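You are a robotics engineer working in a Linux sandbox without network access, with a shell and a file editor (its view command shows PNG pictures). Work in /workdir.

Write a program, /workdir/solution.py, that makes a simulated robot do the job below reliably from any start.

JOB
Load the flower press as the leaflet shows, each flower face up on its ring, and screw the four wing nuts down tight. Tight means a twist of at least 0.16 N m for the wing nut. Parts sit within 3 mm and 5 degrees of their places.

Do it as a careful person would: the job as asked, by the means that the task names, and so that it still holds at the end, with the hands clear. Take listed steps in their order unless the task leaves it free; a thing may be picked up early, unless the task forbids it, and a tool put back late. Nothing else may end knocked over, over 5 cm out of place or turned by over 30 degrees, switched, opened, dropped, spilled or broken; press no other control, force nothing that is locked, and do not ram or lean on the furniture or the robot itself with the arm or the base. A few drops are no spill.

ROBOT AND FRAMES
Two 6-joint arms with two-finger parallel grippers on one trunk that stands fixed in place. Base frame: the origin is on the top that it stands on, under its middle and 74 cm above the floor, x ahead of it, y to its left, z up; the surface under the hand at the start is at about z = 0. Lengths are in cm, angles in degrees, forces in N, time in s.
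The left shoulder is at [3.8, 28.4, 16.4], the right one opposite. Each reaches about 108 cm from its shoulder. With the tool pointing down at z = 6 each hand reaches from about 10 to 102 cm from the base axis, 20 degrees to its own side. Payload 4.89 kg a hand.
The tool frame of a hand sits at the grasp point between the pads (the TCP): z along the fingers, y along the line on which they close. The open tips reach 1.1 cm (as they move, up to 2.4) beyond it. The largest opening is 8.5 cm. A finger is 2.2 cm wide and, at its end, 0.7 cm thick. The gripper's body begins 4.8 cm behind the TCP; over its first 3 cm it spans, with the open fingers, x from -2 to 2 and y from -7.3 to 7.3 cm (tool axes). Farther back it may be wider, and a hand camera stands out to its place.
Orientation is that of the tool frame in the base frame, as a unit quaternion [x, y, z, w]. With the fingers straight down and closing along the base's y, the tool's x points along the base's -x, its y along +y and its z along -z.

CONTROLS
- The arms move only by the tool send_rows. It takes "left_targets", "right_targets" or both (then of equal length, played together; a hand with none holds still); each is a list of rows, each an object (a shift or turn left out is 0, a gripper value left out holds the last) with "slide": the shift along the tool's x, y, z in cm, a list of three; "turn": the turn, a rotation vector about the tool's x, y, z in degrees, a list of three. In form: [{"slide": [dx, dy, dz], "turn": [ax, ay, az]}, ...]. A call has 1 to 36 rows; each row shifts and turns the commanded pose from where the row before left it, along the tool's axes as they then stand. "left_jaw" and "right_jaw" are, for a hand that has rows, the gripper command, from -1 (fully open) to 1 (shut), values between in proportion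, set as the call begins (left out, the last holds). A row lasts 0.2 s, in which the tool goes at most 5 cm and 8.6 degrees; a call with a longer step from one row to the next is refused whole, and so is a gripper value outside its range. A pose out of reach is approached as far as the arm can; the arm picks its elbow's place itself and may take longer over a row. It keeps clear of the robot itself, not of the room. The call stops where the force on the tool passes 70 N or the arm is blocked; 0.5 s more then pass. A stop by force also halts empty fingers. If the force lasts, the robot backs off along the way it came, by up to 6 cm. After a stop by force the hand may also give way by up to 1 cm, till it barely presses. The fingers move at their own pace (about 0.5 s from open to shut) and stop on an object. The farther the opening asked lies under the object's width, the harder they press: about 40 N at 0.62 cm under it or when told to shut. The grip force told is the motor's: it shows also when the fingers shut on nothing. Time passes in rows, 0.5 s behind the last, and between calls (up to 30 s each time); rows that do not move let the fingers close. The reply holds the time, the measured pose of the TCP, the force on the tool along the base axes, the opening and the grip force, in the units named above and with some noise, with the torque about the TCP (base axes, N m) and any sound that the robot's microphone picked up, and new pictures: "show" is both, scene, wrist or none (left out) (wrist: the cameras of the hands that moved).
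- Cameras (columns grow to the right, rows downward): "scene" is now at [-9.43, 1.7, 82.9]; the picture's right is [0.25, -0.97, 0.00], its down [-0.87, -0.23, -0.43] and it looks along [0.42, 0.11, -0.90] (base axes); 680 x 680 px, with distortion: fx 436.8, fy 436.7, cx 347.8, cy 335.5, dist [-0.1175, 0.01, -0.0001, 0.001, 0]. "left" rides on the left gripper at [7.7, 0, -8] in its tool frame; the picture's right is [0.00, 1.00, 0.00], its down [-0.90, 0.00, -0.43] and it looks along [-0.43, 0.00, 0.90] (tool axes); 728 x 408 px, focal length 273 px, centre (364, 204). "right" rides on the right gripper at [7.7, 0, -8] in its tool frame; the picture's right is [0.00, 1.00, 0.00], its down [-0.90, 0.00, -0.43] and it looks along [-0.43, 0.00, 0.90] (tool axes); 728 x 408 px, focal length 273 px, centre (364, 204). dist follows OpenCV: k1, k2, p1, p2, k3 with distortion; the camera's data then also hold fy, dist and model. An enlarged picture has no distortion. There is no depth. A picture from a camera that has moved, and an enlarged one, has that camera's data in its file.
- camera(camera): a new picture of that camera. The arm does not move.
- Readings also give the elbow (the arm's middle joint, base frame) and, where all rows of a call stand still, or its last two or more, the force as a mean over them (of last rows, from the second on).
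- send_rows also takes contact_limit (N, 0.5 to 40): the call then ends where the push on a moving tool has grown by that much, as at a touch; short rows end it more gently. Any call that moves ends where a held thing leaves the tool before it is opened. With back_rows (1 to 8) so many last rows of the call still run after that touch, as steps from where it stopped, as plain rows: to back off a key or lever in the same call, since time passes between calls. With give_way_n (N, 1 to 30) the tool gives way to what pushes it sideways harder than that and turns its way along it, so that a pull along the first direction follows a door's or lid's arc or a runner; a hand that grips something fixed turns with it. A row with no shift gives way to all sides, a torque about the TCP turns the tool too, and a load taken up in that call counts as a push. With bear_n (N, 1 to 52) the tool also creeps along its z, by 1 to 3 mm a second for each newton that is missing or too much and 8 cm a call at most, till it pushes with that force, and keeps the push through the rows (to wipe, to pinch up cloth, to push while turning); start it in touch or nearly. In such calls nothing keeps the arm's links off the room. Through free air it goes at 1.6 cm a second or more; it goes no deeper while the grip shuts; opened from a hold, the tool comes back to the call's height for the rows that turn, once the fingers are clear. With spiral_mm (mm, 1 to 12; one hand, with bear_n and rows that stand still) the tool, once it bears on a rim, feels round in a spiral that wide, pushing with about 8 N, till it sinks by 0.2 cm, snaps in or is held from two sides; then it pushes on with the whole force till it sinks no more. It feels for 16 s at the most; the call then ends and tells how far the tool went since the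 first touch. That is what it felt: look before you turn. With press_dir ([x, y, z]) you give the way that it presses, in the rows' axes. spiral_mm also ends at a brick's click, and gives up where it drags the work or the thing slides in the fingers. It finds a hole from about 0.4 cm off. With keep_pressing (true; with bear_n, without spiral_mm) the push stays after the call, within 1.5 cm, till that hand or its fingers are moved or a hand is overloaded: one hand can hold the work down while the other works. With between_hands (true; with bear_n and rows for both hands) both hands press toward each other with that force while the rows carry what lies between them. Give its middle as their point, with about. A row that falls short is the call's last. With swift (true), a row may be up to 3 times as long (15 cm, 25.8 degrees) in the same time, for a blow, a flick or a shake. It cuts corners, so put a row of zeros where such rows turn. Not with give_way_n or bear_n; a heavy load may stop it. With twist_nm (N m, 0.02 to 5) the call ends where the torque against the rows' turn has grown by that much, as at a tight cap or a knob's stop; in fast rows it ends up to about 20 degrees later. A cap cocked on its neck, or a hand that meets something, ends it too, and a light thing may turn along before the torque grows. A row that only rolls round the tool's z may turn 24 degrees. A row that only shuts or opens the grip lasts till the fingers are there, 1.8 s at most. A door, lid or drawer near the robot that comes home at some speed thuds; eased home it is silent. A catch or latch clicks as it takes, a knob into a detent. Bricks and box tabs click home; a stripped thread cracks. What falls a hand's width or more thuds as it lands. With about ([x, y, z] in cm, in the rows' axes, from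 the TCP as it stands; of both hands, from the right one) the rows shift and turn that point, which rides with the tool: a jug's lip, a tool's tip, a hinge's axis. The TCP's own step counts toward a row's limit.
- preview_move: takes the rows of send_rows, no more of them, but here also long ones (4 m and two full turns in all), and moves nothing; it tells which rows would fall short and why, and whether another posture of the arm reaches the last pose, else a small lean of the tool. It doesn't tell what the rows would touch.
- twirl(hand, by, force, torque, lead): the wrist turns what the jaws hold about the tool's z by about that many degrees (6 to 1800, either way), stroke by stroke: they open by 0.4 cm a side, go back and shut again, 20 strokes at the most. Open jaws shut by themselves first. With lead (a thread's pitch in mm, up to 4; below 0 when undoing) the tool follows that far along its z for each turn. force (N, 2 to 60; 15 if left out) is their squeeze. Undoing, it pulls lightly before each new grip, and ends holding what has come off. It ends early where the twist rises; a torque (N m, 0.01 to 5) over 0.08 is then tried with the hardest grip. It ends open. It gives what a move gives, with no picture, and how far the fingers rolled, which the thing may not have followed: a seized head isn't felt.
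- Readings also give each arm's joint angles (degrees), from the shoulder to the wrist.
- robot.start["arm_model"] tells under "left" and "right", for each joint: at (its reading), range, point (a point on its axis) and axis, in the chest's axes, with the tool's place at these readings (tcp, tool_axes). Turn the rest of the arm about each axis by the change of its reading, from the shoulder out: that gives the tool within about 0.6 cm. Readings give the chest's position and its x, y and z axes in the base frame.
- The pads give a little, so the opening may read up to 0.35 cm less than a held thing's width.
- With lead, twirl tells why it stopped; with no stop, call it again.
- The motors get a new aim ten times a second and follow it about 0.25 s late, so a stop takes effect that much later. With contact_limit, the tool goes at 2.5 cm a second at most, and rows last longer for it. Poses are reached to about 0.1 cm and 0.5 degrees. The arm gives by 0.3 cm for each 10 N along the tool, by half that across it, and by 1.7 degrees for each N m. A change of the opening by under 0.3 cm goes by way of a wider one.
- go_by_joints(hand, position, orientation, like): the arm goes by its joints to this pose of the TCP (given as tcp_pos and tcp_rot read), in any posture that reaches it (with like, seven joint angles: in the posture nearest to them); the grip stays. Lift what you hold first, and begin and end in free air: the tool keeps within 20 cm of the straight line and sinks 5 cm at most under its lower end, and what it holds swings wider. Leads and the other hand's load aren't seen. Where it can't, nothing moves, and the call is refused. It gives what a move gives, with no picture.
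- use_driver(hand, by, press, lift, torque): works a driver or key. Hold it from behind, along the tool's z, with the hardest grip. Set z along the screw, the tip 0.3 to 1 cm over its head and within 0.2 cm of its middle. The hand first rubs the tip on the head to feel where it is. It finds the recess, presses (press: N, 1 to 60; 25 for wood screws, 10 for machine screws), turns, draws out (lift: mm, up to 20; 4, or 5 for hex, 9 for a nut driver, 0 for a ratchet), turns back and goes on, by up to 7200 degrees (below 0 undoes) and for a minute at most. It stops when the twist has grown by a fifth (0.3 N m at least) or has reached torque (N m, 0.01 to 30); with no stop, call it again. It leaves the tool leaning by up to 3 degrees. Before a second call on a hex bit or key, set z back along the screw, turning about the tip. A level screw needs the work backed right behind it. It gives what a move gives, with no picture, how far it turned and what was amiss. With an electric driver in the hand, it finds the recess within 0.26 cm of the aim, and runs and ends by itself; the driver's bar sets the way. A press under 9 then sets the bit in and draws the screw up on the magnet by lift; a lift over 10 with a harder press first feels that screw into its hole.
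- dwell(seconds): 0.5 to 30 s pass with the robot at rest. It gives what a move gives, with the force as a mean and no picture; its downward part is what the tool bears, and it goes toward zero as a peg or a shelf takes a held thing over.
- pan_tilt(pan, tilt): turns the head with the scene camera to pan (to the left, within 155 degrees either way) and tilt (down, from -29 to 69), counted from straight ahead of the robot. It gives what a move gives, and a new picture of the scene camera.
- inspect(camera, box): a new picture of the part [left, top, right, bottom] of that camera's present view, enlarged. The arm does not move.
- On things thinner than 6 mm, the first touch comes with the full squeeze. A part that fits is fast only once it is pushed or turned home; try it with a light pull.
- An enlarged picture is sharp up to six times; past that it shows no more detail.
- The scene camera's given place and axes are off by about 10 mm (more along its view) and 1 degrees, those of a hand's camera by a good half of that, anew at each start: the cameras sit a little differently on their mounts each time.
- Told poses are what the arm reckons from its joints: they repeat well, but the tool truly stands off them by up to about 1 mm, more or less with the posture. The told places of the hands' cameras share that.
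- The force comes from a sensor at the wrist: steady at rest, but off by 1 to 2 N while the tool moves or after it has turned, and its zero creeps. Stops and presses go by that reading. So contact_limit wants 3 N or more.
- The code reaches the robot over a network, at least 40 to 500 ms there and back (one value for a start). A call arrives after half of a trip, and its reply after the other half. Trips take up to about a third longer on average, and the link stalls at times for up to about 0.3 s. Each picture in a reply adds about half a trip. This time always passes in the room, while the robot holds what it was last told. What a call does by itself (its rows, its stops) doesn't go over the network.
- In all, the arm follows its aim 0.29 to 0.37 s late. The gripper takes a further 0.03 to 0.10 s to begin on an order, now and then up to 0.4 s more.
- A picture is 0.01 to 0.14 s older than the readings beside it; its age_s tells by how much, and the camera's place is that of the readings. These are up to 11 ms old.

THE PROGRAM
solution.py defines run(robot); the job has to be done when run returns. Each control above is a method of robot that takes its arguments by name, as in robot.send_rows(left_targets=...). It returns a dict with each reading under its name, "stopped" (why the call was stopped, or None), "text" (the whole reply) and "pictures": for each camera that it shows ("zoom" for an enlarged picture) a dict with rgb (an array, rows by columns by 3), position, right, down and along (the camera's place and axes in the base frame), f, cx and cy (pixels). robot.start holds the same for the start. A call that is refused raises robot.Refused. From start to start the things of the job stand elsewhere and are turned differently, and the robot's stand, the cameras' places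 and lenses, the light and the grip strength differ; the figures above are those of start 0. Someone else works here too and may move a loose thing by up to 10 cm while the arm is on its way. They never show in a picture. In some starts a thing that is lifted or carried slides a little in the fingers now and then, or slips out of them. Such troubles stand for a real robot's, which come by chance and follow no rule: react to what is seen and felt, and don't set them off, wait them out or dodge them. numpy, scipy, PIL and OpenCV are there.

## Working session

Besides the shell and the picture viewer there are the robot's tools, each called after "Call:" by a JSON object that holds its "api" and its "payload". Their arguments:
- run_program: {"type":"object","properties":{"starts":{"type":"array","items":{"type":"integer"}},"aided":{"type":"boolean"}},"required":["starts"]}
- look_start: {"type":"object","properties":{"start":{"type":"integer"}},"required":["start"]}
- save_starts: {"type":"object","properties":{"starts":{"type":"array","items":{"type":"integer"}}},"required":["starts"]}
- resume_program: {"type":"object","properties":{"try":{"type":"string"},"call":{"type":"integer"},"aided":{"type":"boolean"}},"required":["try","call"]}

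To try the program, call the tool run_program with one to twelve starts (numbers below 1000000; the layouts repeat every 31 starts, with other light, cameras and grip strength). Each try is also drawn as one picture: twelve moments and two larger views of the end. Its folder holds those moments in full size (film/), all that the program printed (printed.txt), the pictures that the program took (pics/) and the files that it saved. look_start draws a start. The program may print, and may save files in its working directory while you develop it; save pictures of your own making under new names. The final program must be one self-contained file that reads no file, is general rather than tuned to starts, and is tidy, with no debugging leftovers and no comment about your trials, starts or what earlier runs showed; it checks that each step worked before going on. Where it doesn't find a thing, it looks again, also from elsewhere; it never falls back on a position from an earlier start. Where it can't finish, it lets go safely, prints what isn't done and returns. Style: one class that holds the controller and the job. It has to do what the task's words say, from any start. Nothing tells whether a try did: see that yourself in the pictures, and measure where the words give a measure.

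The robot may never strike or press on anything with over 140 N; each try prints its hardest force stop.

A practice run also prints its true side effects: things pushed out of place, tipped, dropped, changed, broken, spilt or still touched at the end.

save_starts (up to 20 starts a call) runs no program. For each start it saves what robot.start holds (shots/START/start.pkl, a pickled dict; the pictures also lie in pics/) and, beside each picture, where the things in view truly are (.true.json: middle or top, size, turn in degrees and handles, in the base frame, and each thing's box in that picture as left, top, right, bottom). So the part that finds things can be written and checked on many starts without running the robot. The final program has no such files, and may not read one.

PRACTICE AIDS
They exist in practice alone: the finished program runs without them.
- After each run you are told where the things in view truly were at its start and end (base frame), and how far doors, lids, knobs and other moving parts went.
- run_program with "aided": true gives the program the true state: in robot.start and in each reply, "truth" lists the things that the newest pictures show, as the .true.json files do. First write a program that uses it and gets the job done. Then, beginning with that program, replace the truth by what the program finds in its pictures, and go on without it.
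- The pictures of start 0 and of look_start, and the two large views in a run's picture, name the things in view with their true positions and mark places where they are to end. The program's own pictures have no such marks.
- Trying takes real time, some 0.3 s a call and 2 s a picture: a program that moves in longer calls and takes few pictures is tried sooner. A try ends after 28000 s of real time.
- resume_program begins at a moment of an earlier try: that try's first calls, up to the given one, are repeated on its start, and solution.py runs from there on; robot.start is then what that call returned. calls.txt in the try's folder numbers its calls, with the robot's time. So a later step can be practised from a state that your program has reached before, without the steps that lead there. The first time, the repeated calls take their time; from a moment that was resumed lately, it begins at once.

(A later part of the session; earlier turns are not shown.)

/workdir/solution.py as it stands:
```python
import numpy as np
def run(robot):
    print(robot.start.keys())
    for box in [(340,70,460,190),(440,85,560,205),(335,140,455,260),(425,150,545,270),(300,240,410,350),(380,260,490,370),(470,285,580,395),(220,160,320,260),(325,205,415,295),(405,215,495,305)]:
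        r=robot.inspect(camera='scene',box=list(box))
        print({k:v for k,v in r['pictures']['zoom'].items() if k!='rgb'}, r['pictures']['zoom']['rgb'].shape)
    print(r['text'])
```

View /workdir/pics/m0.png

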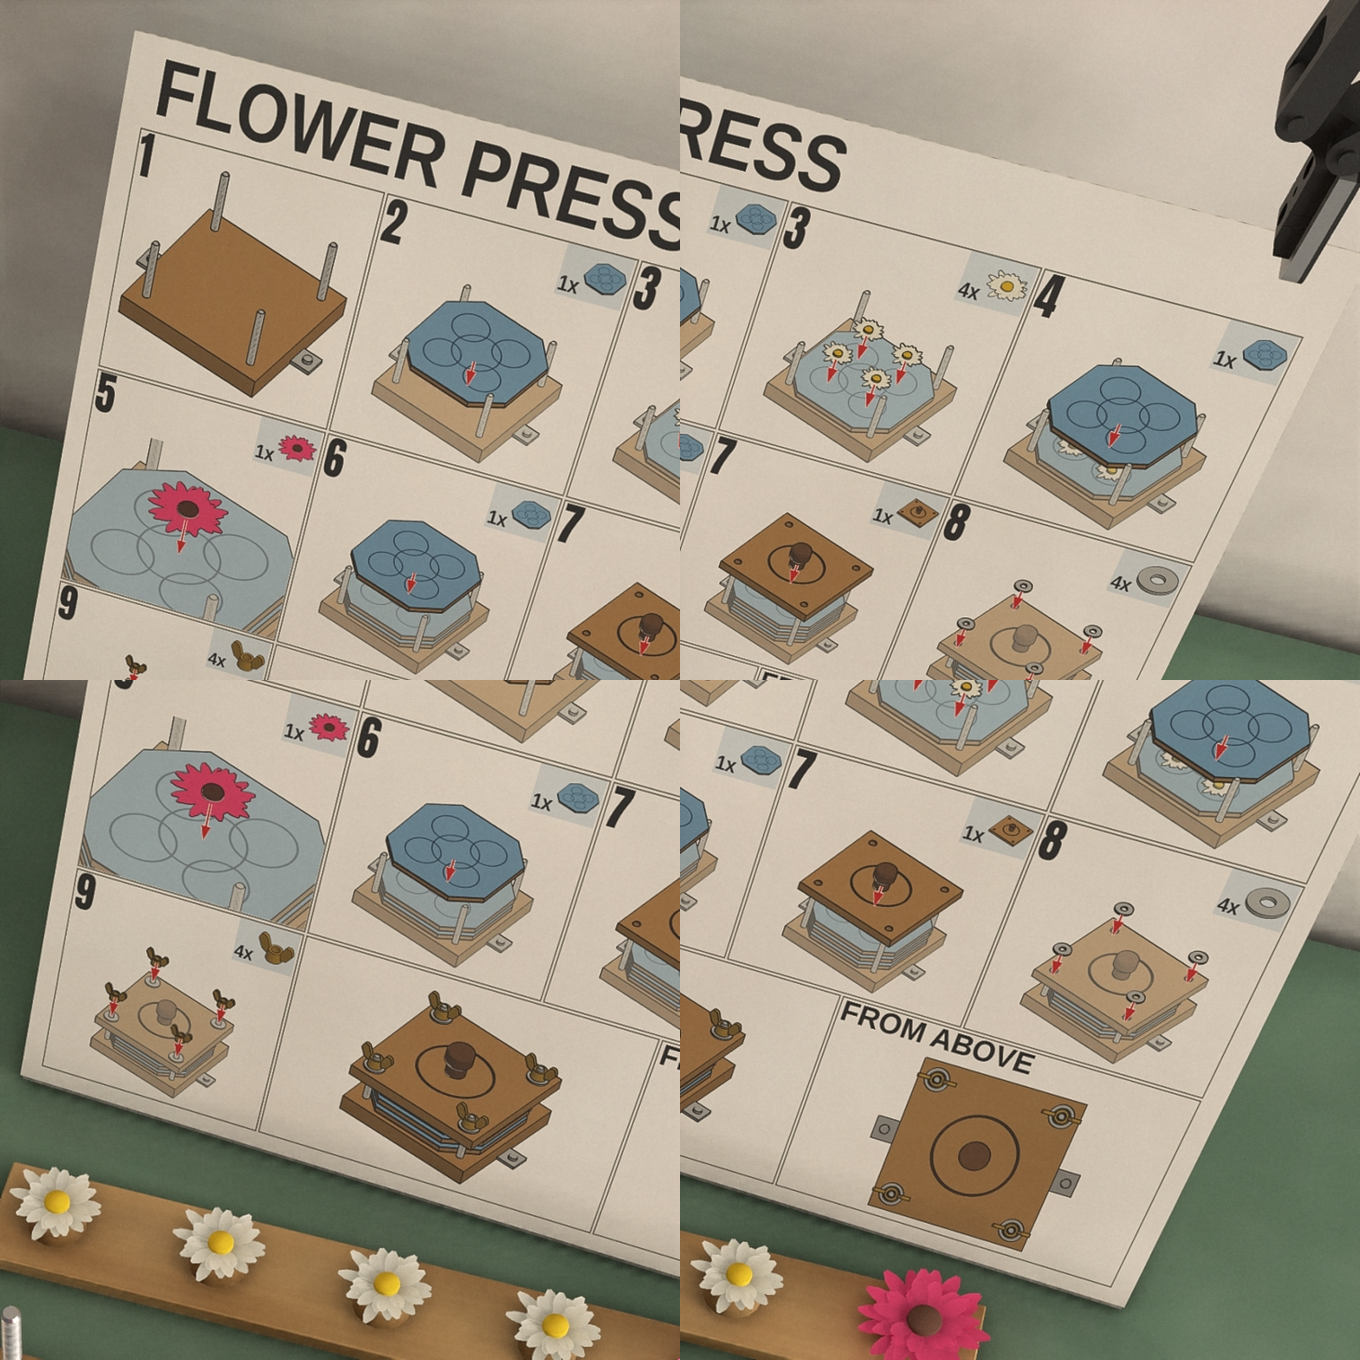

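View /workdir/pics/m1.png

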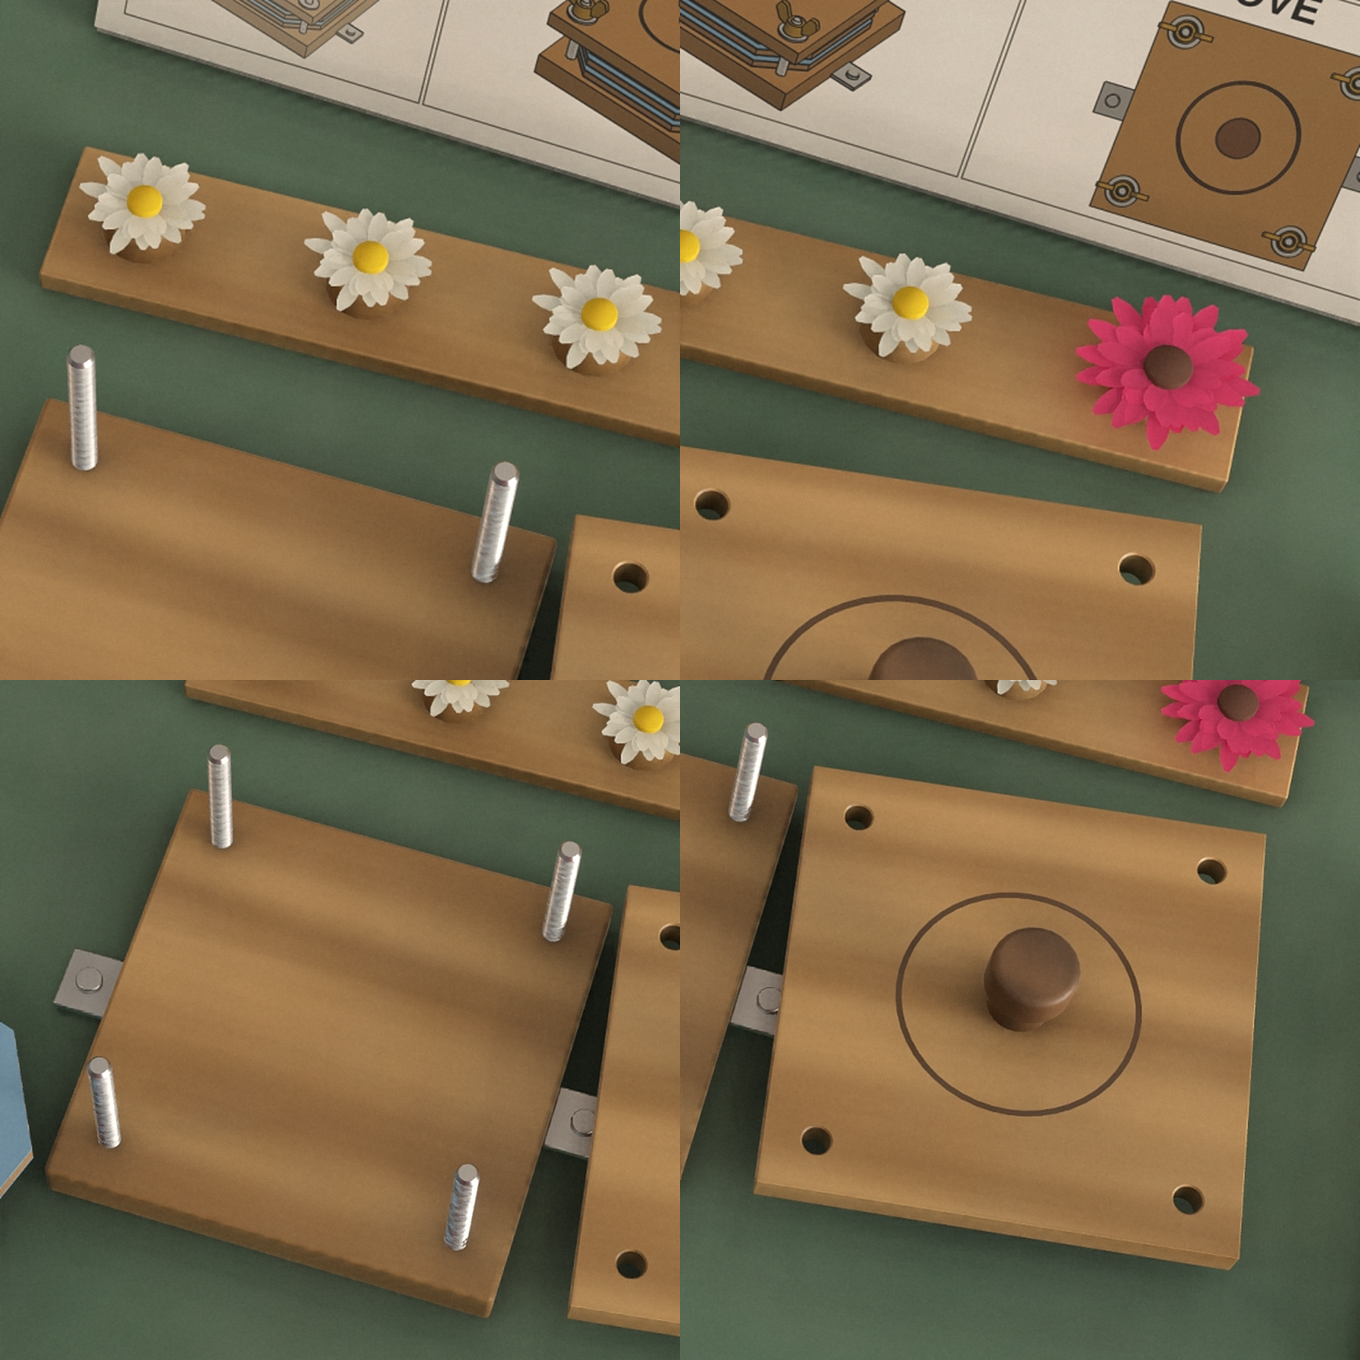

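```bash
cd /workdir; python3 - <<'EOF'
import json,glob,pickle
import numpy as np
for s in range(16):
    T={}
    for c in ['scene','left','right']:
        for t in json.load(open(f'shots/{s}/pics/000_{c}.true.json'))['things']:
            T[(t['name'],tuple(t['centre']))]=t
    st=pickle.load(open(f'shots/{s}/start.pkl','rb'))
    def f(n): return ' '.join(f"({t['centre'][0]:.0f},{t['centre'][1]:.0f},{t['centre'][2]:.1f}|{t['yaw']:.0f}{'' if t['tilt']==0 else ' T%s'%t['tilt']})" for k,t in T.items() if k[0]==n)
    print(s,'pads',f('blotter pad'),'| ger',f('gerbera head'),'| top',f('press top board'),'| w',f('washer')[:22],'| nuts',f('wing nut'))
    print('   ',set(k[0] for k in T)-{'blotter pad','gerbera head','press top board','washer','wing nut','daisy head'},st['left_tcp_pos'],st['right_tcp_pos'],st['arm_model']['left']['point'][0],st['chest position'], st['pictures']['left']['f'], st['pictures']['scene']['f'])
EOF
python3 -c "
from PIL import Image
W=Image.new('RGB',(1360,680))
W.paste(Image.open('runs/002_start4/pics/007_zoom.png'),(0,0))
W.paste(Image.open('runs/002_start4/pics/008_zoom.png'),(680,0))
W.save('pics/m0.png')"
```

```text
0 pads (25,32,2.9|-75) (26,52,2.9|-108) (48,42,2.9|-101) | ger (46,-10,2.3|-91) | top (24,-8,4.6|-68) | w (25,-22,1.9|-90) (30,- | nuts (44,-35,1.0|174) (54,-27,1.0|-13) (11,-23,1.0|160)
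    set() [52.1, 20.76, 26.95] [49.48, -26.62, 33.3] [6.0, 42.0, 0.0] [0.0, -0.0, 16.41] 272.8 436.8
1 pads (21,22,2.9|-108) (27,46,2.9|-72) (50,30,2.9|-77) | ger (48,-20,2.3|-86) | top (18,-13,4.6|-108) | w (32,-34,1.9|-100) (37, | nuts (34,-16,1.0|-32)
    {'leaflet', 'peg board'} [56.03, 2.97, 35.08] [55.65, -40.62, 36.09] [6.0, 42.0, 0.0] [0.0, -0.0, 16.39] 272.8 378.6
2 pads (24,31,2.9|-123) (30,56,2.9|-102) (49,36,2.9|-99) | ger (42,-9,2.3|-94) | top (24,-8,4.6|-72) | w (20,-23,1.9|-89) (26,- | nuts (41,-17,1.0|-102) (38,-37,1.0|-32) (30,-40,1.0|-133)
    set() [54.22, 14.27, 35.23] [51.36, -22.61, 32.34] [6.0, 42.0, 0.0] [0.0, -0.01, 16.41] 272.8 372.6
3 pads (20,20,2.9|-107) (24,46,2.9|-57) (47,33,2.9|-107) | ger (45,-14,2.3|-90) | top (33,-14,4.6|-87) | w (26,-30,1.9|-90) (31,- | nuts (46,-21,1.0|-21) (16,-9,1.0|30) (32,-42,1.0|82)
    set() [46.78, 8.18, 35.51] [51.33, -28.2, 27.17] [6.0, 42.0, 0.0] [-0.0, 0.0, 16.38] 272.8 425.4
4 pads (21,30,2.9|-108) (24,51,2.9|-127) (48,40,2.9|-107) | ger (46,-9,2.3|-89) | top (32,-4,4.6|-82) | w (24,-21,1.9|-86) (29,- | nuts (20,-33,1.0|2) (46,-24,1.0|-168) (5,-10,1.0|-164)
    set() [68.61, 41.42, 27.44] [53.32, -17.52, 36.16] [6.0, 42.0, 0.0] [-0.0, 0.0, 16.39] 272.8 415.8
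5 pads (15,22,2.9|-102) (26,46,2.9|-118) (53,29,2.9|-83) | ger (46,-16,2.3|-90) | top (32,-14,4.6|-101) | w (29,-32,1.9|-93) (34,- | nuts (42,-38,1.8|-129) (19,0,1.0|38) (11,-17,1.0|-125)
    set() [55.59, 7.52, 35.42] [60.33, -46.75, 29.88] [6.0, 42.0, 0.0] [-0.0, -0.0, 16.41] 272.8 376.0
6 pads (17,21,2.9|-98) (22,46,2.9|-96) (44,34,2.9|-63) | ger (47,-14,2.3|-90) | top (22,-15,4.6|-86) | w (21,-31,1.9|-89) (26,- | nuts (48,-23,1.0|89) (43,-32,1.0|103) (52,-42,1.0|68)
    set() [55.81, 5.73, 31.1] [65.32, -28.2, 27.21] [6.0, 42.0, 0.0] [0.0, 0.01, 16.39] 272.8 381.8
7 pads (27,30,2.9|-96) (25,53,2.9|-90) (52,40,2.9|-58) | ger (48,-5,2.3|-84) | top (23,-7,4.6|-89) | w (24,-31,1.9|-57) (28,- | nuts (39,-6,1.0|-97) (33,-30,1.8|-139) (46,-23,1.0|-86)
    set() [64.05, 24.5, 31.33] [51.5, -22.21, 37.02] [6.0, 42.0, 0.0] [-0.01, -0.0, 16.39] 272.8 391.5
8 pads (20,26,2.9|-78) (26,56,2.9|-89) (52,39,2.9|-57) | ger (45,-5,2.3|-89) | top (20,-5,4.6|-78) | w (20,-22,1.9|-103) (25, | nuts (45,-22,1.0|162) (52,-25,1.0|138) (33,-10,1.0|164)
    set() [50.64, 24.19, 33.36] [55.76, -27.32, 31.74] [6.0, 42.0, 0.0] [-0.0, -0.01, 16.41] 272.8 414.0
9 pads (23,28,2.9|-83) (22,51,2.9|-73) (44,37,2.9|-58) | ger (44,-8,2.3|-90) | top (21,-12,4.6|-72) | w (25,-28,1.9|-92) (30,- | nuts (47,-37,1.0|167) (34,-6,1.0|-166) (39,-19,1.0|-21)
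    set() [54.41, 13.7, 29.08] [65.33, -28.22, 29.01] [6.0, 42.0, 0.0] [-0.0, 0.01, 16.42] 272.8 390.5
10 pads (24,25,2.9|-91) (28,44,2.9|-105) (50,29,2.9|-89) | ger (43,-18,2.3|-88) | top (22,-19,4.6|-88) | w (25,-32,1.9|-90) (30,- | nuts (36,-16,1.0|98) (21,-6,1.0|68) (47,-42,1.0|31)
    set() [55.72, 6.68, 30.63] [54.79, -45.53, 30.41] [6.0, 42.0, 0.0] [0.01, -0.01, 16.4] 272.8 419.2
11 pads (24,-2,2.9|-59) (16,20,2.9|-102) (47,9,2.9|-61) | ger (46,-37,2.3|-89) | top (30,-36,4.6|-94) | w (26,-56,1.9|-91) (31,- | nuts (17,-29,1.0|-36) (21,-49,1.0|29) (43,-49,1.0|-83)
    set() [38.73, -3.44, 34.14] [35.09, -89.33, 32.98] [6.0, 42.0, 0.0] [-0.0, -0.02, 16.38] 272.8 392.2
12 pads (19,18,2.9|-69) (30,43,2.9|-88) (48,30,2.9|-82) | ger (46,-16,2.3|-90) | top (32,-18,4.6|-97) | w (28,-33,1.9|-99) (33,- | nuts (10,-7,1.0|-81) (7,-21,1.0|-127) (55,-40,1.0|151) (45,-27,1.0|53)
    set() [55.89, 4.92, 33.49] [48.63, -43.33, 30.79] [6.0, 42.0, 0.0] [-0.01, 0.01, 16.42] 272.8 401.4
13 pads (16,20,2.9|-78) (38,51,2.9|-90) (51,33,2.9|-83) | ger (48,-10,2.3|-83) | top (30,-12,4.6|-87) | w (20,-30,1.9|-102) (25, | nuts (50,-27,1.0|49) (9,-6,1.0|-88) (38,-24,1.0|-166)
    set() [54.12, 14.89, 30.53] [51.31, -35.62, 35.99] [6.0, 42.0, 0.0] [0.0, -0.01, 16.39] 272.8 413.6
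14 pads (18,26,2.9|-77) (21,51,2.9|-81) (52,38,2.9|-74) | ger (46,-6,2.3|-90) | top (32,-6,4.6|-79) | w (24,-20,1.9|-93) (30,- | nuts (45,-19,1.0|121) (55,-31,1.0|154) (47,-27,1.0|78)
    set() [51.32, 22.58, 27.24] [65.35, -28.16, 27.24] [6.0, 42.0, 0.0] [0.0, -0.0, 16.4] 272.8 373.6
15 pads (26,32,2.9|-97) (20,54,2.9|-87) (49,40,2.9|-112) | ger (42,-9,2.3|-93) | top (23,-5,4.6|-62) | w (27,-24,1.9|-99) (32,- | nuts (44,-17,1.0|27) (52,-30,1.0|-73) (28,-31,1.8|-43)
    set() [54.33, 14.01, 28.29] [51.53, -22.09, 31.44] [6.0, 42.0, 0.0] [-0.01, -0.0, 16.41] 272.8 383.2
```

View /workdir/pics/m0.png

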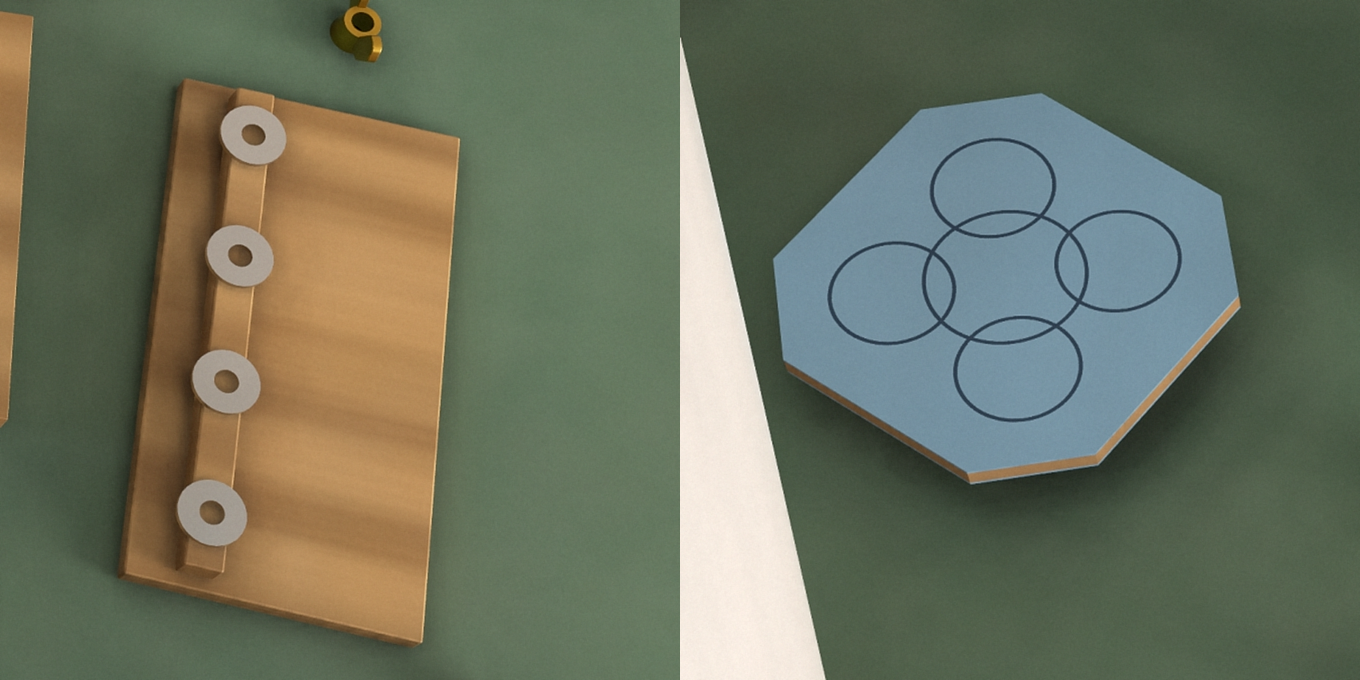

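```bash
cd /workdir; grep -ho '{"name": "\(leaflet\|peg board\)[^}]*}' shots/*/pics/*.true.json | head; mkdir -p dev; cat > dev/lib.py <<'EOF'
import pickle
import numpy as np
from scipy.spatial.transform import Rotation as Rot

def down(yaw=0.0, lean=0.0, roll=0.0):
    """Tool pointing down; yaw about base z; lean>0 points the fingers away from the camera's side (forward)."""
    R0 = np.array([[-1.,0,0],[0,1,0],[0,0,-1]])
    return Rot.from_euler('z', yaw, degrees=True).as_matrix() @ R0 @ Rot.from_euler('y', -lean, degrees=True).as_matrix() @ Rot.from_euler('x', roll, degrees=True).as_matrix()

class Dev:
    def __init__(s, robot):
        s.r = robot; s.st = robot.start; s.log=[]
    def take(s, rep):
        s.st = {**s.st, **rep}
        if rep.get('stopped'): print('STOP', rep['stopped'])
        return rep
    def pose(s, h):
        return np.array(s.st[h+'_tcp_pos'],float), Rot.from_quat(s.st[h+'_tcp_rot']).as_matrix()
    def rows(s, p0, R0, p1, R1, step=4.0, ang=8.0, n=None):
        rv = Rot.from_matrix(R0.T @ R1).as_rotvec()
        if n is None:
            n = int(max(1, np.ceil(np.linalg.norm(p1-p0)/step), np.ceil(np.degrees(np.linalg.norm(rv))/ang)))
        out=[]
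        for i in range(n):
            Ri = R0 @ Rot.from_rotvec(rv*i/n).as_matrix()
            out.append({'slide': (Ri.T @ (p1-p0)/n).tolist(), 'turn': np.degrees(rv/n).tolist()})
        return out
    def move(s, h, p, R=None, step=4.0, ang=8.0, jaw=None, **kw):
        p0,R0 = s.pose(h)
        if R is None: R=R0
        rows = s.rows(p0,R0,np.array(p,float),R,step,ang)
        if jaw is not None: kw[h+'_jaw']=jaw
        while rows:
            rep = s.take(s.r.send_rows(**{h+'_targets': rows[:36]}, **kw)); rows=rows[36:]
            if rep['stopped']: break
        return rep
    def preview(s, h, p, R):
        p0,R0 = s.pose(h)
        return s.r.preview_move(**{h+'_targets': s.rows(p0,R0,np.array(p,float),R,n=8)})
    def jaw(s, h, v, n=1):
        return s.take(s.r.send_rows(**{h+'_targets':[{}]*n, h+'_jaw': v}))
    def cam(s, h):
        return s.take(s.r.camera(camera=h))['pictures'][h]
    def zoom(s, h, box):
        return s.take(s.r.inspect(camera=h, box=list(box)))['pictures']['zoom']
    def show(s, h, tag=''):
        t=s.st
        print(tag, h, t['t'], t[h+'_tcp_pos'], t[h+'_tcp_rot'], 'F', t[h+'_wrist_force'], 'T', t[h+'_torque'], 'w', t[h+'_width'], t[h+'_finger_force'])
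EOF
cat > dev/mk.sh <<'EOF'
#!/bin/bash
cat /workdir/dev/lib.py "$@" > /workdir/solution.py
EOF
chmod +x dev/mk.sh
cat > dev/mont.py <<'EOF'
import sys
from PIL import Image
out,cols,scale=sys.argv[1],int(sys.argv[2]),float(sys.argv[3])
ims=[Image.open(f).convert('RGB') for f in sys.argv[4:]]
ims=[i.resize((int(i.width*scale),int(i.height*scale)),Image.LANCZOS) for i in ims]
w=max(i.width for i in ims);h=max(i.height for i in ims)
W=Image.new('RGB',(w*cols,h*((len(ims)+cols-1)//cols)))
for k,i in enumerate(ims): W.paste(i,((k%cols)*w,(k//cols)*h))
W.save(out)
EOF
cat > dev/e1.py <<'EOF'
def run(robot):
    d=Dev(robot)
    print(robot.start.get('truth')[:2])
    # reach of right hand to the far pad
    d.move('left',[45,60,35],down(0))
    for (x,y) in [(25,24),(26,44),(26,48),(48,34),(34,50),(20,46)]:
        for lean in (0,20,40):
            rep=d.preview('right',[x,y,4.5],down(90,lean))
            print(x,y,lean,rep['text'][:400].replace('\n',' | '))
    print(rep.keys())
    # side views
    d.move('right',[32,-3,22],down(90,0))
    d.cam('right')
    d.move('right',[30,-2,16],down(90,50))
    d.cam('right'); d.zoom('right',[200,0,528,184])
    d.move('right',[36,14,12],down(90,65))
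    d.cam('right'); d.zoom('right',[200,50,528,234])
    d.show('right')
    d.take(robot.pan_tilt(pan=14,tilt=64))
EOF
dev/mk.sh dev/e1.py
```

```text
{"name": "leaflet", "centre": [62.2, -2.2, 13.3], "size": [42.0, 19.3, 26.5], "yaw": -89.0, "tilt": 0, "foot_top_z": [0.0, 26.5], "box": [60, 102, 561, 335]}
{"name": "peg board", "centre": [46.6, -5.6, 1.0], "size": [35.0, 5.0, 2.0], "yaw": -86.0, "tilt": 0, "foot_top_z": [0.0, 2.0], "box": [170, 29, 432, 90]}
{"name": "leaflet", "centre": [62.2, -2.2, 13.3], "size": [42.0, 19.3, 26.5], "yaw": -89.0, "tilt": 0, "foot_top_z": [0.0, 26.5], "box": [460, 106, 728, 330]}
{"name": "peg board", "centre": [46.6, -5.6, 1.0], "size": [35.0, 5.0, 2.0], "yaw": -86.0, "tilt": 0, "foot_top_z": [0.0, 2.0], "box": [485, 35, 728, 90]}
{"name": "leaflet", "centre": [62.2, -2.2, 13.3], "size": [42.0, 19.3, 26.5], "yaw": -89.0, "tilt": 0, "foot_top_z": [0.0, 26.5], "box": [323, 181, 507, 313]}
{"name": "peg board", "centre": [46.6, -5.6, 1.0], "size": [35.0, 5.0, 2.0], "yaw": -86.0, "tilt": 0, "foot_top_z": [0.0, 2.0], "box": [342, 309, 477, 339]}
```

Call:
{"api": "run_program", "payload": {"starts": [0], "aided": true}}

```text
start 0: the program ran to its end; ended at 12 s after 28 calls; force stops 0; side effects: none; picture: runs/003_start0/film.png
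truly, at the start (base frame, cm): blotter pad middle [25.0, 32.4, 2.9], turned -75.0 degrees; blotter pad middle [25.8, 52.3, 2.9], turned -108.0 degrees; blotter pad middle [48.2, 42.5, 2.9], turned -101.0 degrees; daisy head middle [46.7, 19.1, 2.3], turned -91.0 degrees; daisy head middle [46.5, 11.9, 2.3], turned -91.0 degrees; daisy head middle [46.4, 4.7, 2.3], turned -91.0 degrees; daisy head middle [46.2, -2.5, 2.3], turned -91.0 degrees; gerbera head middle [46.1, -10.5, 2.3], turned -91.0 degrees; press top board middle [24.1, -7.6, 4.6], turned -68.0 degrees; washer middle [25.0, -22.2, 1.9], turned -90.0 degrees; washer middle [30.0, -22.2, 1.9], turned -90.0 degrees; washer middle [35.0, -22.2, 1.9], turned -90.0 degrees; washer middle [40.0, -22.2, 1.9], turned -90.0 degrees; wing nut middle [43.5, -34.9, 1.0], turned 174.0 degrees; wing nut middle [53.5, -26.6, 1.0], turned -13.0 degrees; wing nut middle [10.9, -22.8, 1.0], turned 160.0 degrees
truly, at the end (base frame, cm): blotter pad middle [25.0, 32.4, 2.9], turned -75.0 degrees; blotter pad middle [25.8, 52.3, 2.9], turned -108.0 degrees; blotter pad middle [48.2, 42.5, 2.9], turned -101.0 degrees; daisy head middle [46.7, 19.1, 2.3], turned -91.0 degrees; daisy head middle [46.5, 11.9, 2.3], turned -91.0 degrees; daisy head middle [46.4, 4.7, 2.3], turned -91.0 degrees; daisy head middle [46.2, -2.5, 2.3], turned -91.0 degrees; gerbera head middle [46.1, -10.5, 2.3], turned -91.0 degrees; press top board middle [24.1, -7.6, 4.6], turned -68.0 degrees; washer middle [25.0, -22.2, 1.9], turned -90.0 degrees; washer middle [30.0, -22.2, 1.9], turned -90.0 degrees; washer middle [35.0, -22.2, 1.9], turned -90.0 degrees; wing nut middle [53.5, -26.6, 1.0], turned -13.0 degrees; wing nut middle [10.9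, -22.8, 1.0], turned 160.0 degrees; peg board middle [46.4, 4.3, 1.0], turned -91.0 degrees; rest block middle [25.0, 32.4, 1.3], turned -75.0 degrees
 reaches the last pose from here; it does with the tool turned by [21.0, 21.0, 0.0] degrees about the base axes)
26 44 20 right hand would fall short: row 7, 8 (row 7: the arm would meet the other arm; short by 6.9 cm and 8.0 degrees; no clear posture reaches the last pose from here; it does with the tool turned by [0.0, 14.0, 5.0] degrees about the base axes)
26 44 40 right hand would fall short: row 7, 8 (row 7: the arm would meet the other arm; short by 6.4 cm and 8.0 degrees; no clear posture reaches the last pose from here; it does with the tool turned by [0.0, 11.0, 10.0] degrees about the base axes)
26 48 0 right hand would fall short: row 7, 8 (row 7: the arm would meet the other arm; short by 8.4 cm and 10.0 degrees; no clear posture reaches the last pose from here; it does with the tool turned by [21.0, 21.0, 0.0] degrees about the base axes)
26 48 20 right hand would fall short: row 7, 8 (row 7: the arm would meet the other arm; short by 8.8 cm and 10.0 degrees; no clear posture reaches the last pose from here; it does with the tool turned by [0.0, 14.0, 5.0] degrees about the base axes)
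26 48 40 right hand would fall short: row 7, 8 (row 7: the arm would meet the other arm; short by 8.8 cm and 10.0 degrees; no clear posture reaches the last pose from here; it does with the tool turned by [0.0, 11.0, 10.0] degrees about the base axes)
48 34 0 every row is in reach
48 34 20 every row is in reach
48 34 40 every row is in reach
34 50 0 right hand would fall short: row 8 (row 8: joint 3 at its end (1 is at the shoulder); short by 5.6 cm and 6.0 degrees; no clear posture reaches the last pose from here; it does with the tool turned by [30.0, 0.0, 0.0] degrees about the base axes)
34 50 20 every row is in reach
34 50 40 every row is in reach
20 46 0 right hand would fall short: row 6, 7, 8 (row 6: the arm would meet the other arm; short by 4.6 cm and 5.0 degrees; no clear posture reaches the last pose from here)
20 46 20 right hand would fall short: row 6, 7, 8 (row 6: the arm would meet the other arm; short by 4.2 cm and 5.0 degrees; no clear posture reaches the last pose from here)
20 46 40 right hand would fall short: row 6, 7, 8 (row 6: the arm would meet the other arm; short by 3.8 cm and 4.0 degrees; no clear posture reaches the last pose from here)
dict_keys(['stopped', 'text', 'right hand would fall short', 'truth', 'pictures'])
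 right 10.9 [36.0, 13.97, 11.93] [-0.596, 0.597, 0.379, 0.38] F [-3.1, -1.5, 1.4] T [-0.16, -0.2, -0.37] w 8.53 0.1
```

```bash
cd /workdir; head -c 1500 runs/003_start0/printed.txt; ls runs/003_start0/pics runs/003_start0/film; python3 dev/mont.py pics/m0.png 2 1 $(ls runs/003_start0/pics/*.png | tail -n +4 | head -5)
```

```text
[{'name': 'blotter pad', 'centre': [25.0, 32.4, 2.9], 'size': [14.8, 14.8, 0.7], 'yaw': -75.0, 'tilt': 0, 'foot_top_z': [2.5, 3.2]}, {'name': 'blotter pad', 'centre': [25.8, 52.3, 2.9], 'size': [14.8, 14.8, 0.7], 'yaw': -108.0, 'tilt': 0, 'foot_top_z': [2.5, 3.2]}]
25 24 0 right hand would fall short: row 8 (row 8: the arm would meet the other arm; short by 0.7 cm and 1.0 degrees; no clear posture reaches the last pose from here; it does with the tool turned by [0.0, 15.0, 0.0] degrees about the base axes)
25 24 20 every row is in reach
25 24 40 every row is in reach
26 44 0 right hand would fall short: row 7, 8 (row 7: the arm would meet the other arm; short by 7.2 cm and 8.0 degrees; no clear posture reaches the last pose from here; it does with the tool turned by [21.0, 21.0, 0.0] degrees about the base axes)
26 44 20 right hand would fall short: row 7, 8 (row 7: the arm would meet the other arm; short by 6.9 cm and 8.0 degrees; no clear posture reaches the last pose from here; it does with the tool turned by [0.0, 14.0, 5.0] degrees about the base axes)
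26 44 40 right hand would fall short: row 7, 8 (row 7: the arm would meet the other arm; short by 6.4 cm and 8.0 degrees; no clear posture reaches the last pose from here; it does with the tool turned by [0.0, 11.0, 10.0] degrees about the base axes)
26 48 0 right hand would fall short: row 7, 8 (row 7: the arm would meet the other arm; short by 8.4 cm and 10.0 degrees; no clear posture reaches the last pose from here; it runs/003_start0/film:
00_0s.png
01_0s.png
02_7s.png
03_7s.png
04_7s.png
05_7s.png
06_12s.png
07_12s.png
08_12s.png
09_12s.png
10_12s.png
11_12s.png

runs/003_start0/pics:
000_left.json
000_left.png
000_right.json
000_right.png
000_scene.json
000_scene.png
022_right.json
022_right.png
024_right.json
024_right.png
025_zoom.json
025_zoom.png
027_right.json
027_right.png
028_zoom.json
028_zoom.png
029_scene.json
029_scene.png
```

View /workdir/pics/m0.png

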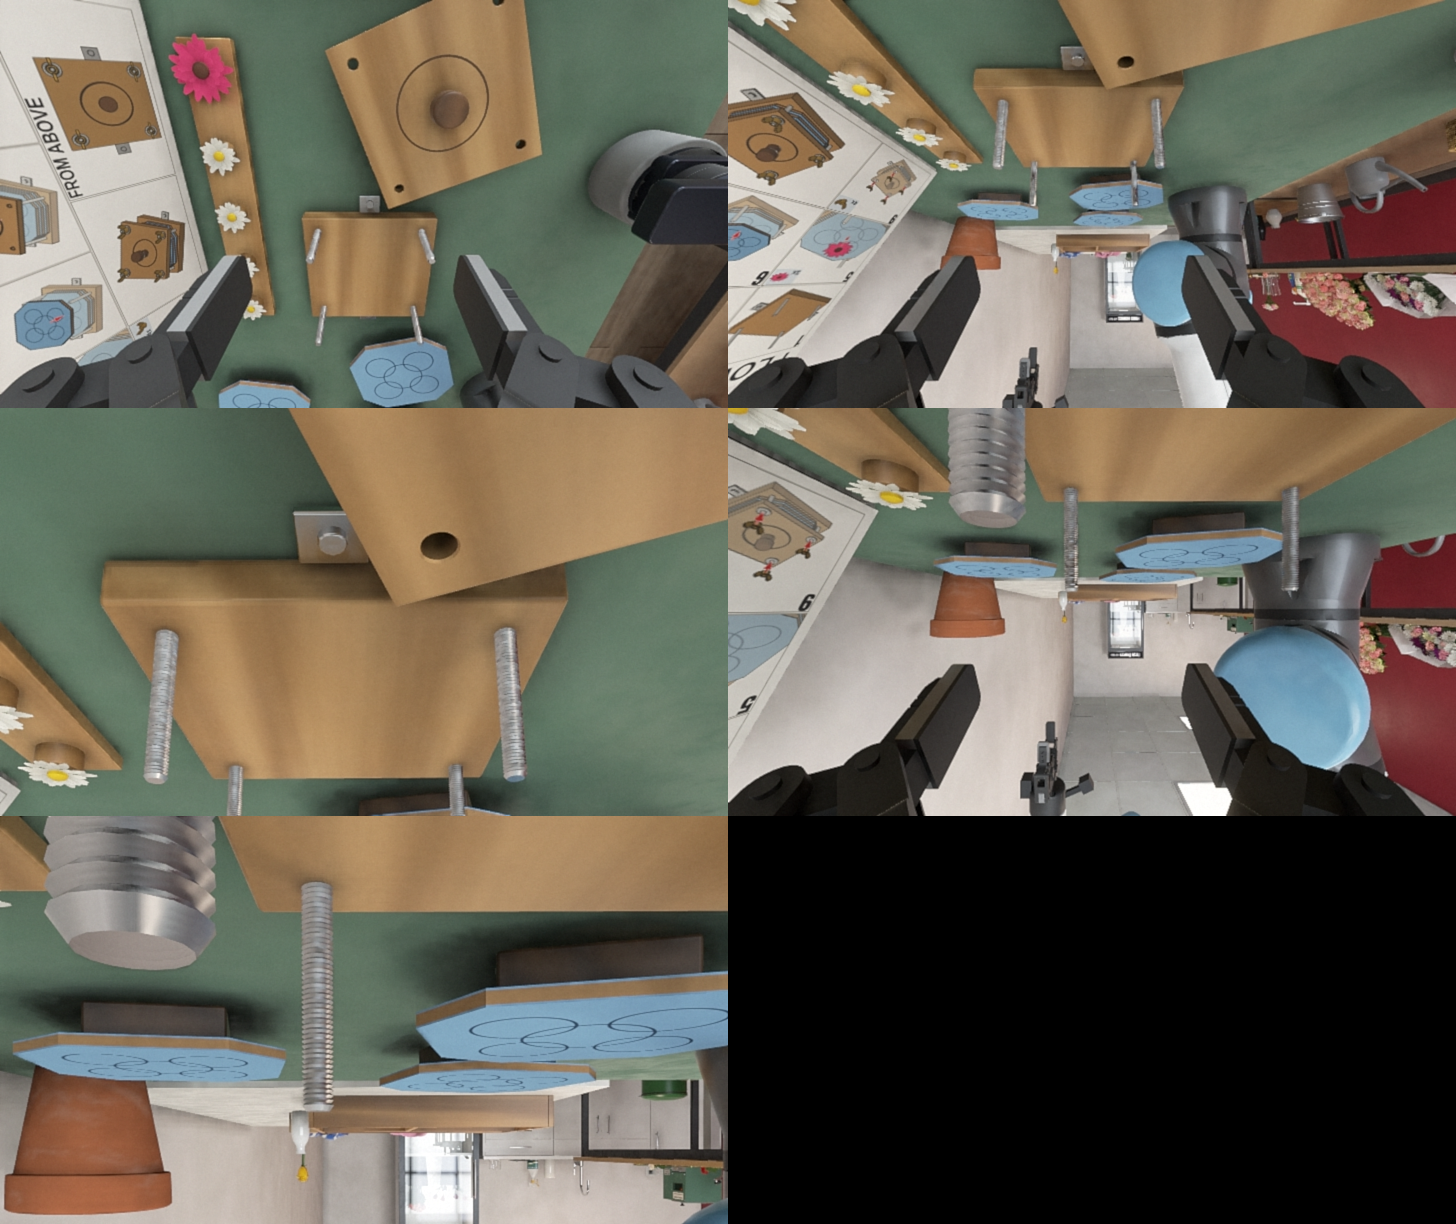

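View /workdir/runs/003_start0/film.png

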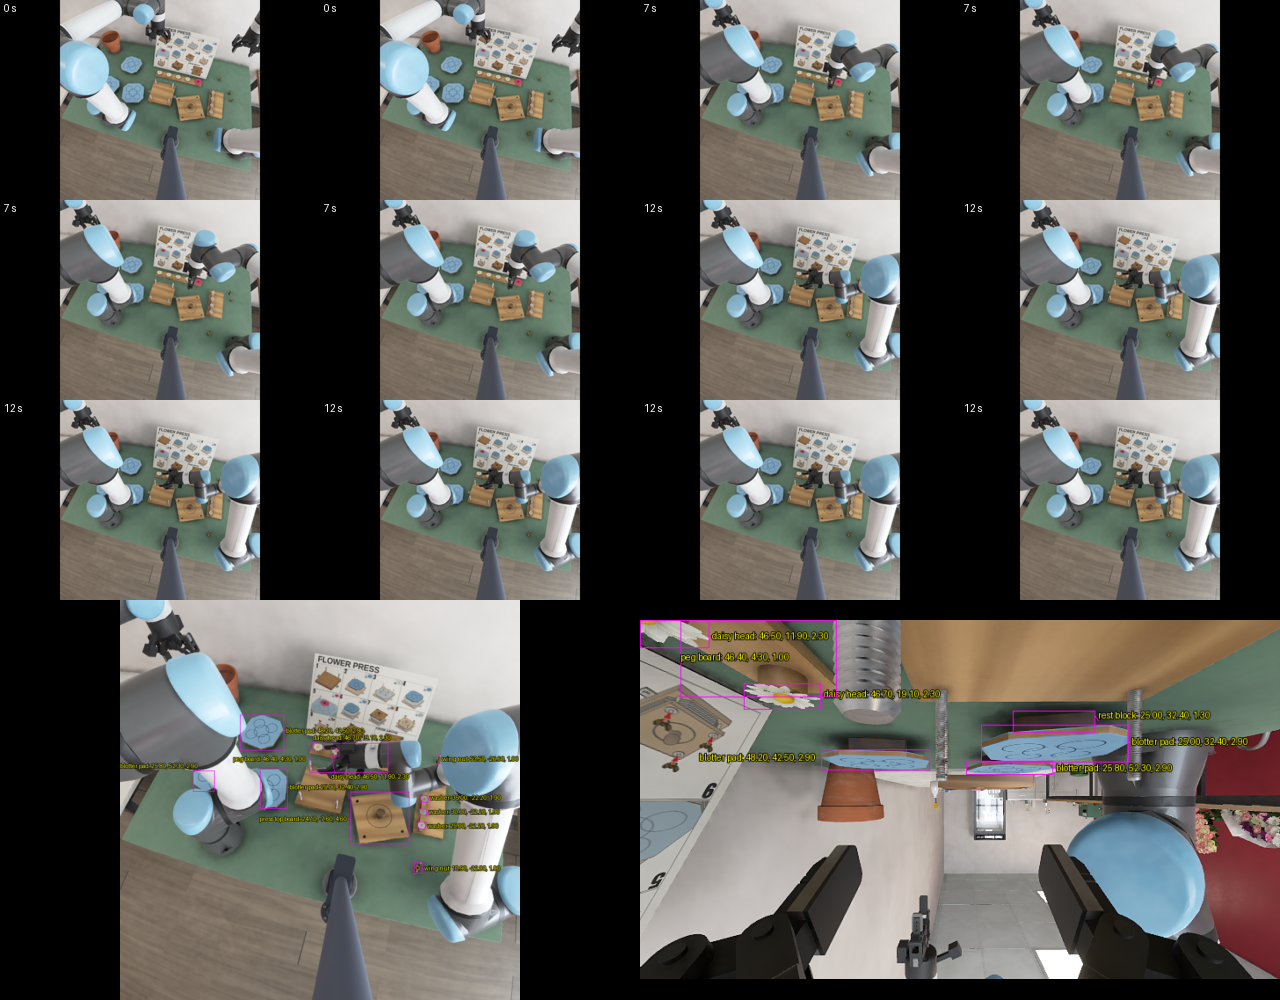

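```bash
cd /workdir; cat > dev/e2.py <<'EOF'
def run(robot):
    d=Dev(robot)
    seen={}
    def note(rep):
        for t in rep.get('truth',[]): seen[(t['name'],tuple(t['centre']))]=t
    def look(h,target,yaw,z,box=None,lean=0):
        R=down(yaw,lean)
        al=R@np.array([-0.43,0,0.9]); 
        # camera axis through the target
        cam=np.array(target)-al*(z-target[2])/(-al[2])
        p=cam-R@np.array([7.7,0,-8])
        d.move(h,p,R,step=3); d.take(robot.send_rows(**{h+'_targets':[{}]}))
        rep=d.take(robot.camera(camera=h)); note(rep); d.show(h)
        if box: note(d.take(robot.inspect(camera=h,box=box)))
    d.move('left',[45,45,35],down(0))
    for yaw in (0,60,-60,-120):
        look('left',[48.2,42.5,3.2],yaw,26,[222,124,506,284])
    d.move('left',[35,70,35],down(0))
    d.move('right',[33,-5,30],down(0))
    for yaw in (0,60,120,-60):
        look('right',[33,11,4],yaw,30,[200,100,528,284])
    for yaw in (-60,0,60):
        look('right',[24.1,-7.6,4],yaw,26,[200,100,528,284])
    look('right',[46.2,-6,2.5],0,20,[222,124,506,284])
    look('right',[35,-22.2,2],0,17,[273,153,455,255])
    look('right',[43.5,-34.9,1],0,16,[303,170,425,238])
    look('right',[43.5,-34.9,1],84,16,[303,170,425,238])
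    look('right',[43.5,-34.9,1],84,7,[303,170,425,238],lean=35)
    for t in seen.values():
        if t['name'] not in('daisy head','washer','blotter pad'): print(t)
EOF
dev/mk.sh dev/e2.py
```

```text
(no output)
```

Call:
{"api": "run_program", "payload": {"starts": [0], "aided": true}}

```text
start 0: the program ran to its end; ended at 62 s after 67 calls; force stops 0; side effects: none; picture: runs/004_start0/film.png
truly, at the start (base frame, cm): blotter pad middle [25.0, 32.4, 2.9], turned -75.0 degrees; blotter pad middle [25.8, 52.3, 2.9], turned -108.0 degrees; blotter pad middle [48.2, 42.5, 2.9], turned -101.0 degrees; daisy head middle [46.7, 19.1, 2.3], turned -91.0 degrees; daisy head middle [46.5, 11.9, 2.3], turned -91.0 degrees; daisy head middle [46.4, 4.7, 2.3], turned -91.0 degrees; daisy head middle [46.2, -2.5, 2.3], turned -91.0 degrees; gerbera head middle [46.1, -10.5, 2.3], turned -91.0 degrees; press top board middle [24.1, -7.6, 4.6], turned -68.0 degrees; washer middle [25.0, -22.2, 1.9], turned -90.0 degrees; washer middle [30.0, -22.2, 1.9], turned -90.0 degrees; washer middle [35.0, -22.2, 1.9], turned -90.0 degrees; washer middle [40.0, -22.2, 1.9], turned -90.0 degrees; wing nut middle [43.5, -34.9, 1.0], turned 174.0 degrees; wing nut middle [53.5, -26.6, 1.0], turned -13.0 degrees; wing nut middle [10.9, -22.8, 1.0], turned 160.0 degrees
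truly, at the end (base frame, cm): blotter pad middle [25.0, 32.4, 2.9], turned -75.0 degrees; blotter pad middle [25.8, 52.3, 2.9], turned -108.0 degrees; blotter pad middle [48.2, 42.5, 2.9], turned -101.0 degrees; daisy head middle [46.7, 19.1, 2.3], turned -91.0 degrees; daisy head middle [46.5, 11.9, 2.3], turned -91.0 degrees; daisy head middle [46.4, 4.7, 2.3], turned -91.0 degrees; daisy head middle [46.2, -2.5, 2.3], turned -91.0 degrees; gerbera head middle [46.1, -10.5, 2.3], turned -91.0 degrees; press top board middle [24.1, -7.6, 4.6], turned -68.0 degrees; washer middle [25.0, -22.2, 1.9], turned -90.0 degrees; washer middle [30.0, -22.2, 1.9], turned -90.0 degrees; washer middle [35.0, -22.2, 1.9], turned -90.0 degrees; washer middle [40.0, -22.2, 1.9], turned -90.0 degrees; wing nut middle [43.5, -34.9, 1.0], turned 174.0 degrees; wing nut middle [53.5, -26.6, 1.0], turned -13.0 degrees; wing nut middle [10.9, -22.8, 1.0], turned 160.0 degrees
 left 4.8 [45.0, 42.55, 17.97] [0.0, 1.0, 0.0, 0.0] F [0.5, 0.4, -0.4] T [-0.05, 0.07, 0.01] w 8.53 0.0
 left 8.1 [46.59, 39.78, 17.97] [-0.499, 0.866, 0.001, 0.0] F [0.1, -0.4, 0.8] T [0.06, 0.06, -0.02] w 8.53 0.0
 left 12.7 [46.59, 45.21, 17.92] [0.498, 0.867, -0.001, -0.001] F [1.0, 0.3, -1.8] T [-0.04, 0.1, 0.02] w 8.53 0.1
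 left 16.0 [49.85, 45.27, 17.96] [0.866, 0.499, -0.001, -0.003] F [-0.1, 1.7, -2.6] T [-0.21, -0.06, 0.03] w 8.53 0.1
 right 25.2 [28.29, 10.93, 22.08] [0.001, 1.0, 0.0, -0.001] F [0.1, 0.3, 0.1] T [-0.05, -0.01, 0.01] w 8.53 0.1
 right 28.5 [30.63, 6.97, 21.99] [-0.501, 0.866, 0.0, 0.001] F [-0.6, -0.5, 0.5] T [0.02, -0.07, 0.05] w 8.53 0.1
 right 31.8 [35.35, 6.93, 22.0] [0.866, -0.499, 0.002, 0.001] F [-1.1, -1.2, 1.0] T [0.12, -0.15, 0.06] w 8.53 0.0
 right 36.2 [32.44, 11.88, 21.96] [0.92, 0.392, 0.002, -0.001] F [-0.8, -1.5, 1.3] T [0.14, -0.11, 0.09] w 8.53 0.0
 right 38.1 [32.34, 11.81, 21.95] [0.92, 0.392, 0.002, -0.001] F [-0.4, -1.3, 1.3] T [0.12, -0.04, 0.08] w 8.53 0.1
 right 40.0 [32.23, 11.79, 21.96] [0.918, 0.396, 0.002, 0.003] F [-0.5, -1.4, 1.6] T [0.14, -0.04, 0.07] w 8.53 0.0
 right 45.9 [22.61, -10.0, 17.91] [-0.499, 0.866, -0.001, 0.002] F [0.0, -0.2, 0.9] T [0.0, 0.01, 0.04] w 8.53 0.0
 right 49.5 [45.54, -6.04, 11.92] [0.002, 1.0, 0.0, -0.001] F [0.3, 0.4, 0.2] T [-0.07, 0.03, 0.0] w 8.53 0.1
 right 52.6 [35.51, -22.14, 8.98] [0.002, 1.0, 0.0, -0.002] F [0.2, 0.3, 0.0] T [-0.06, 0.02, 0.0] w 8.53 0.0
 right 55.5 [44.09, -34.91, 8.02] [-0.003, 1.0, 0.003, 0.001] F [0.0, 0.6, -0.1] T [-0.09, 0.0, -0.01] w 8.53 0.0
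 right 59.3 [43.59, -34.38, 7.97] [-0.669, 0.743, 0.0, -0.002] F [-0.3, -1.3, 0.9] T [0.13, -0.04, 0.05] w 8.53 0.1
 right 62.0 [43.51, -34.56, 4.94] [-0.64, 0.708, 0.198, 0.223] F [-2.2, -0.8, 1.4] T [-0.08, -0.26, -0.13] w 8.53 0.0
{'name': 'gerbera head', 'centre': [46.1, -10.5, 2.3], 'size': [5.5, 5.5, 0.5], 'yaw': -91.0, 'tilt': 0, 'foot_top_z': [2.0, 2.5]}
{'name': 'press top board', 'centre': [24.1, -7.6, 4.6], 'size': [16.0, 16.0, 4.2], 'yaw': -68.0, 'tilt': 0, 'foot_top_z': [2.5, 6.7]}
{'name': 'wing nut', 'centre': [43.5, -34.9, 1.0], 'size': [3.8, 1.7, 2.1], 'yaw': 174.0, 'tilt': 0, 'foot_top_z': [0.0, 2.1]}
{'name': 'wing nut', 'centre': [53.5, -26.6, 1.0], 'size': [3.8, 1.7, 2.1], 'yaw': -13.0, 'tilt': 0, 'foot_top_z': [0.0, 2.1]}
{'name': 'wing nut', 'centre': [10.9, -22.8, 1.0], 'size': [3.8, 1.7, 2.1], 'yaw': 160.0, 'tilt': 0, 'foot_top_z': [0.0, 2.1]}
```

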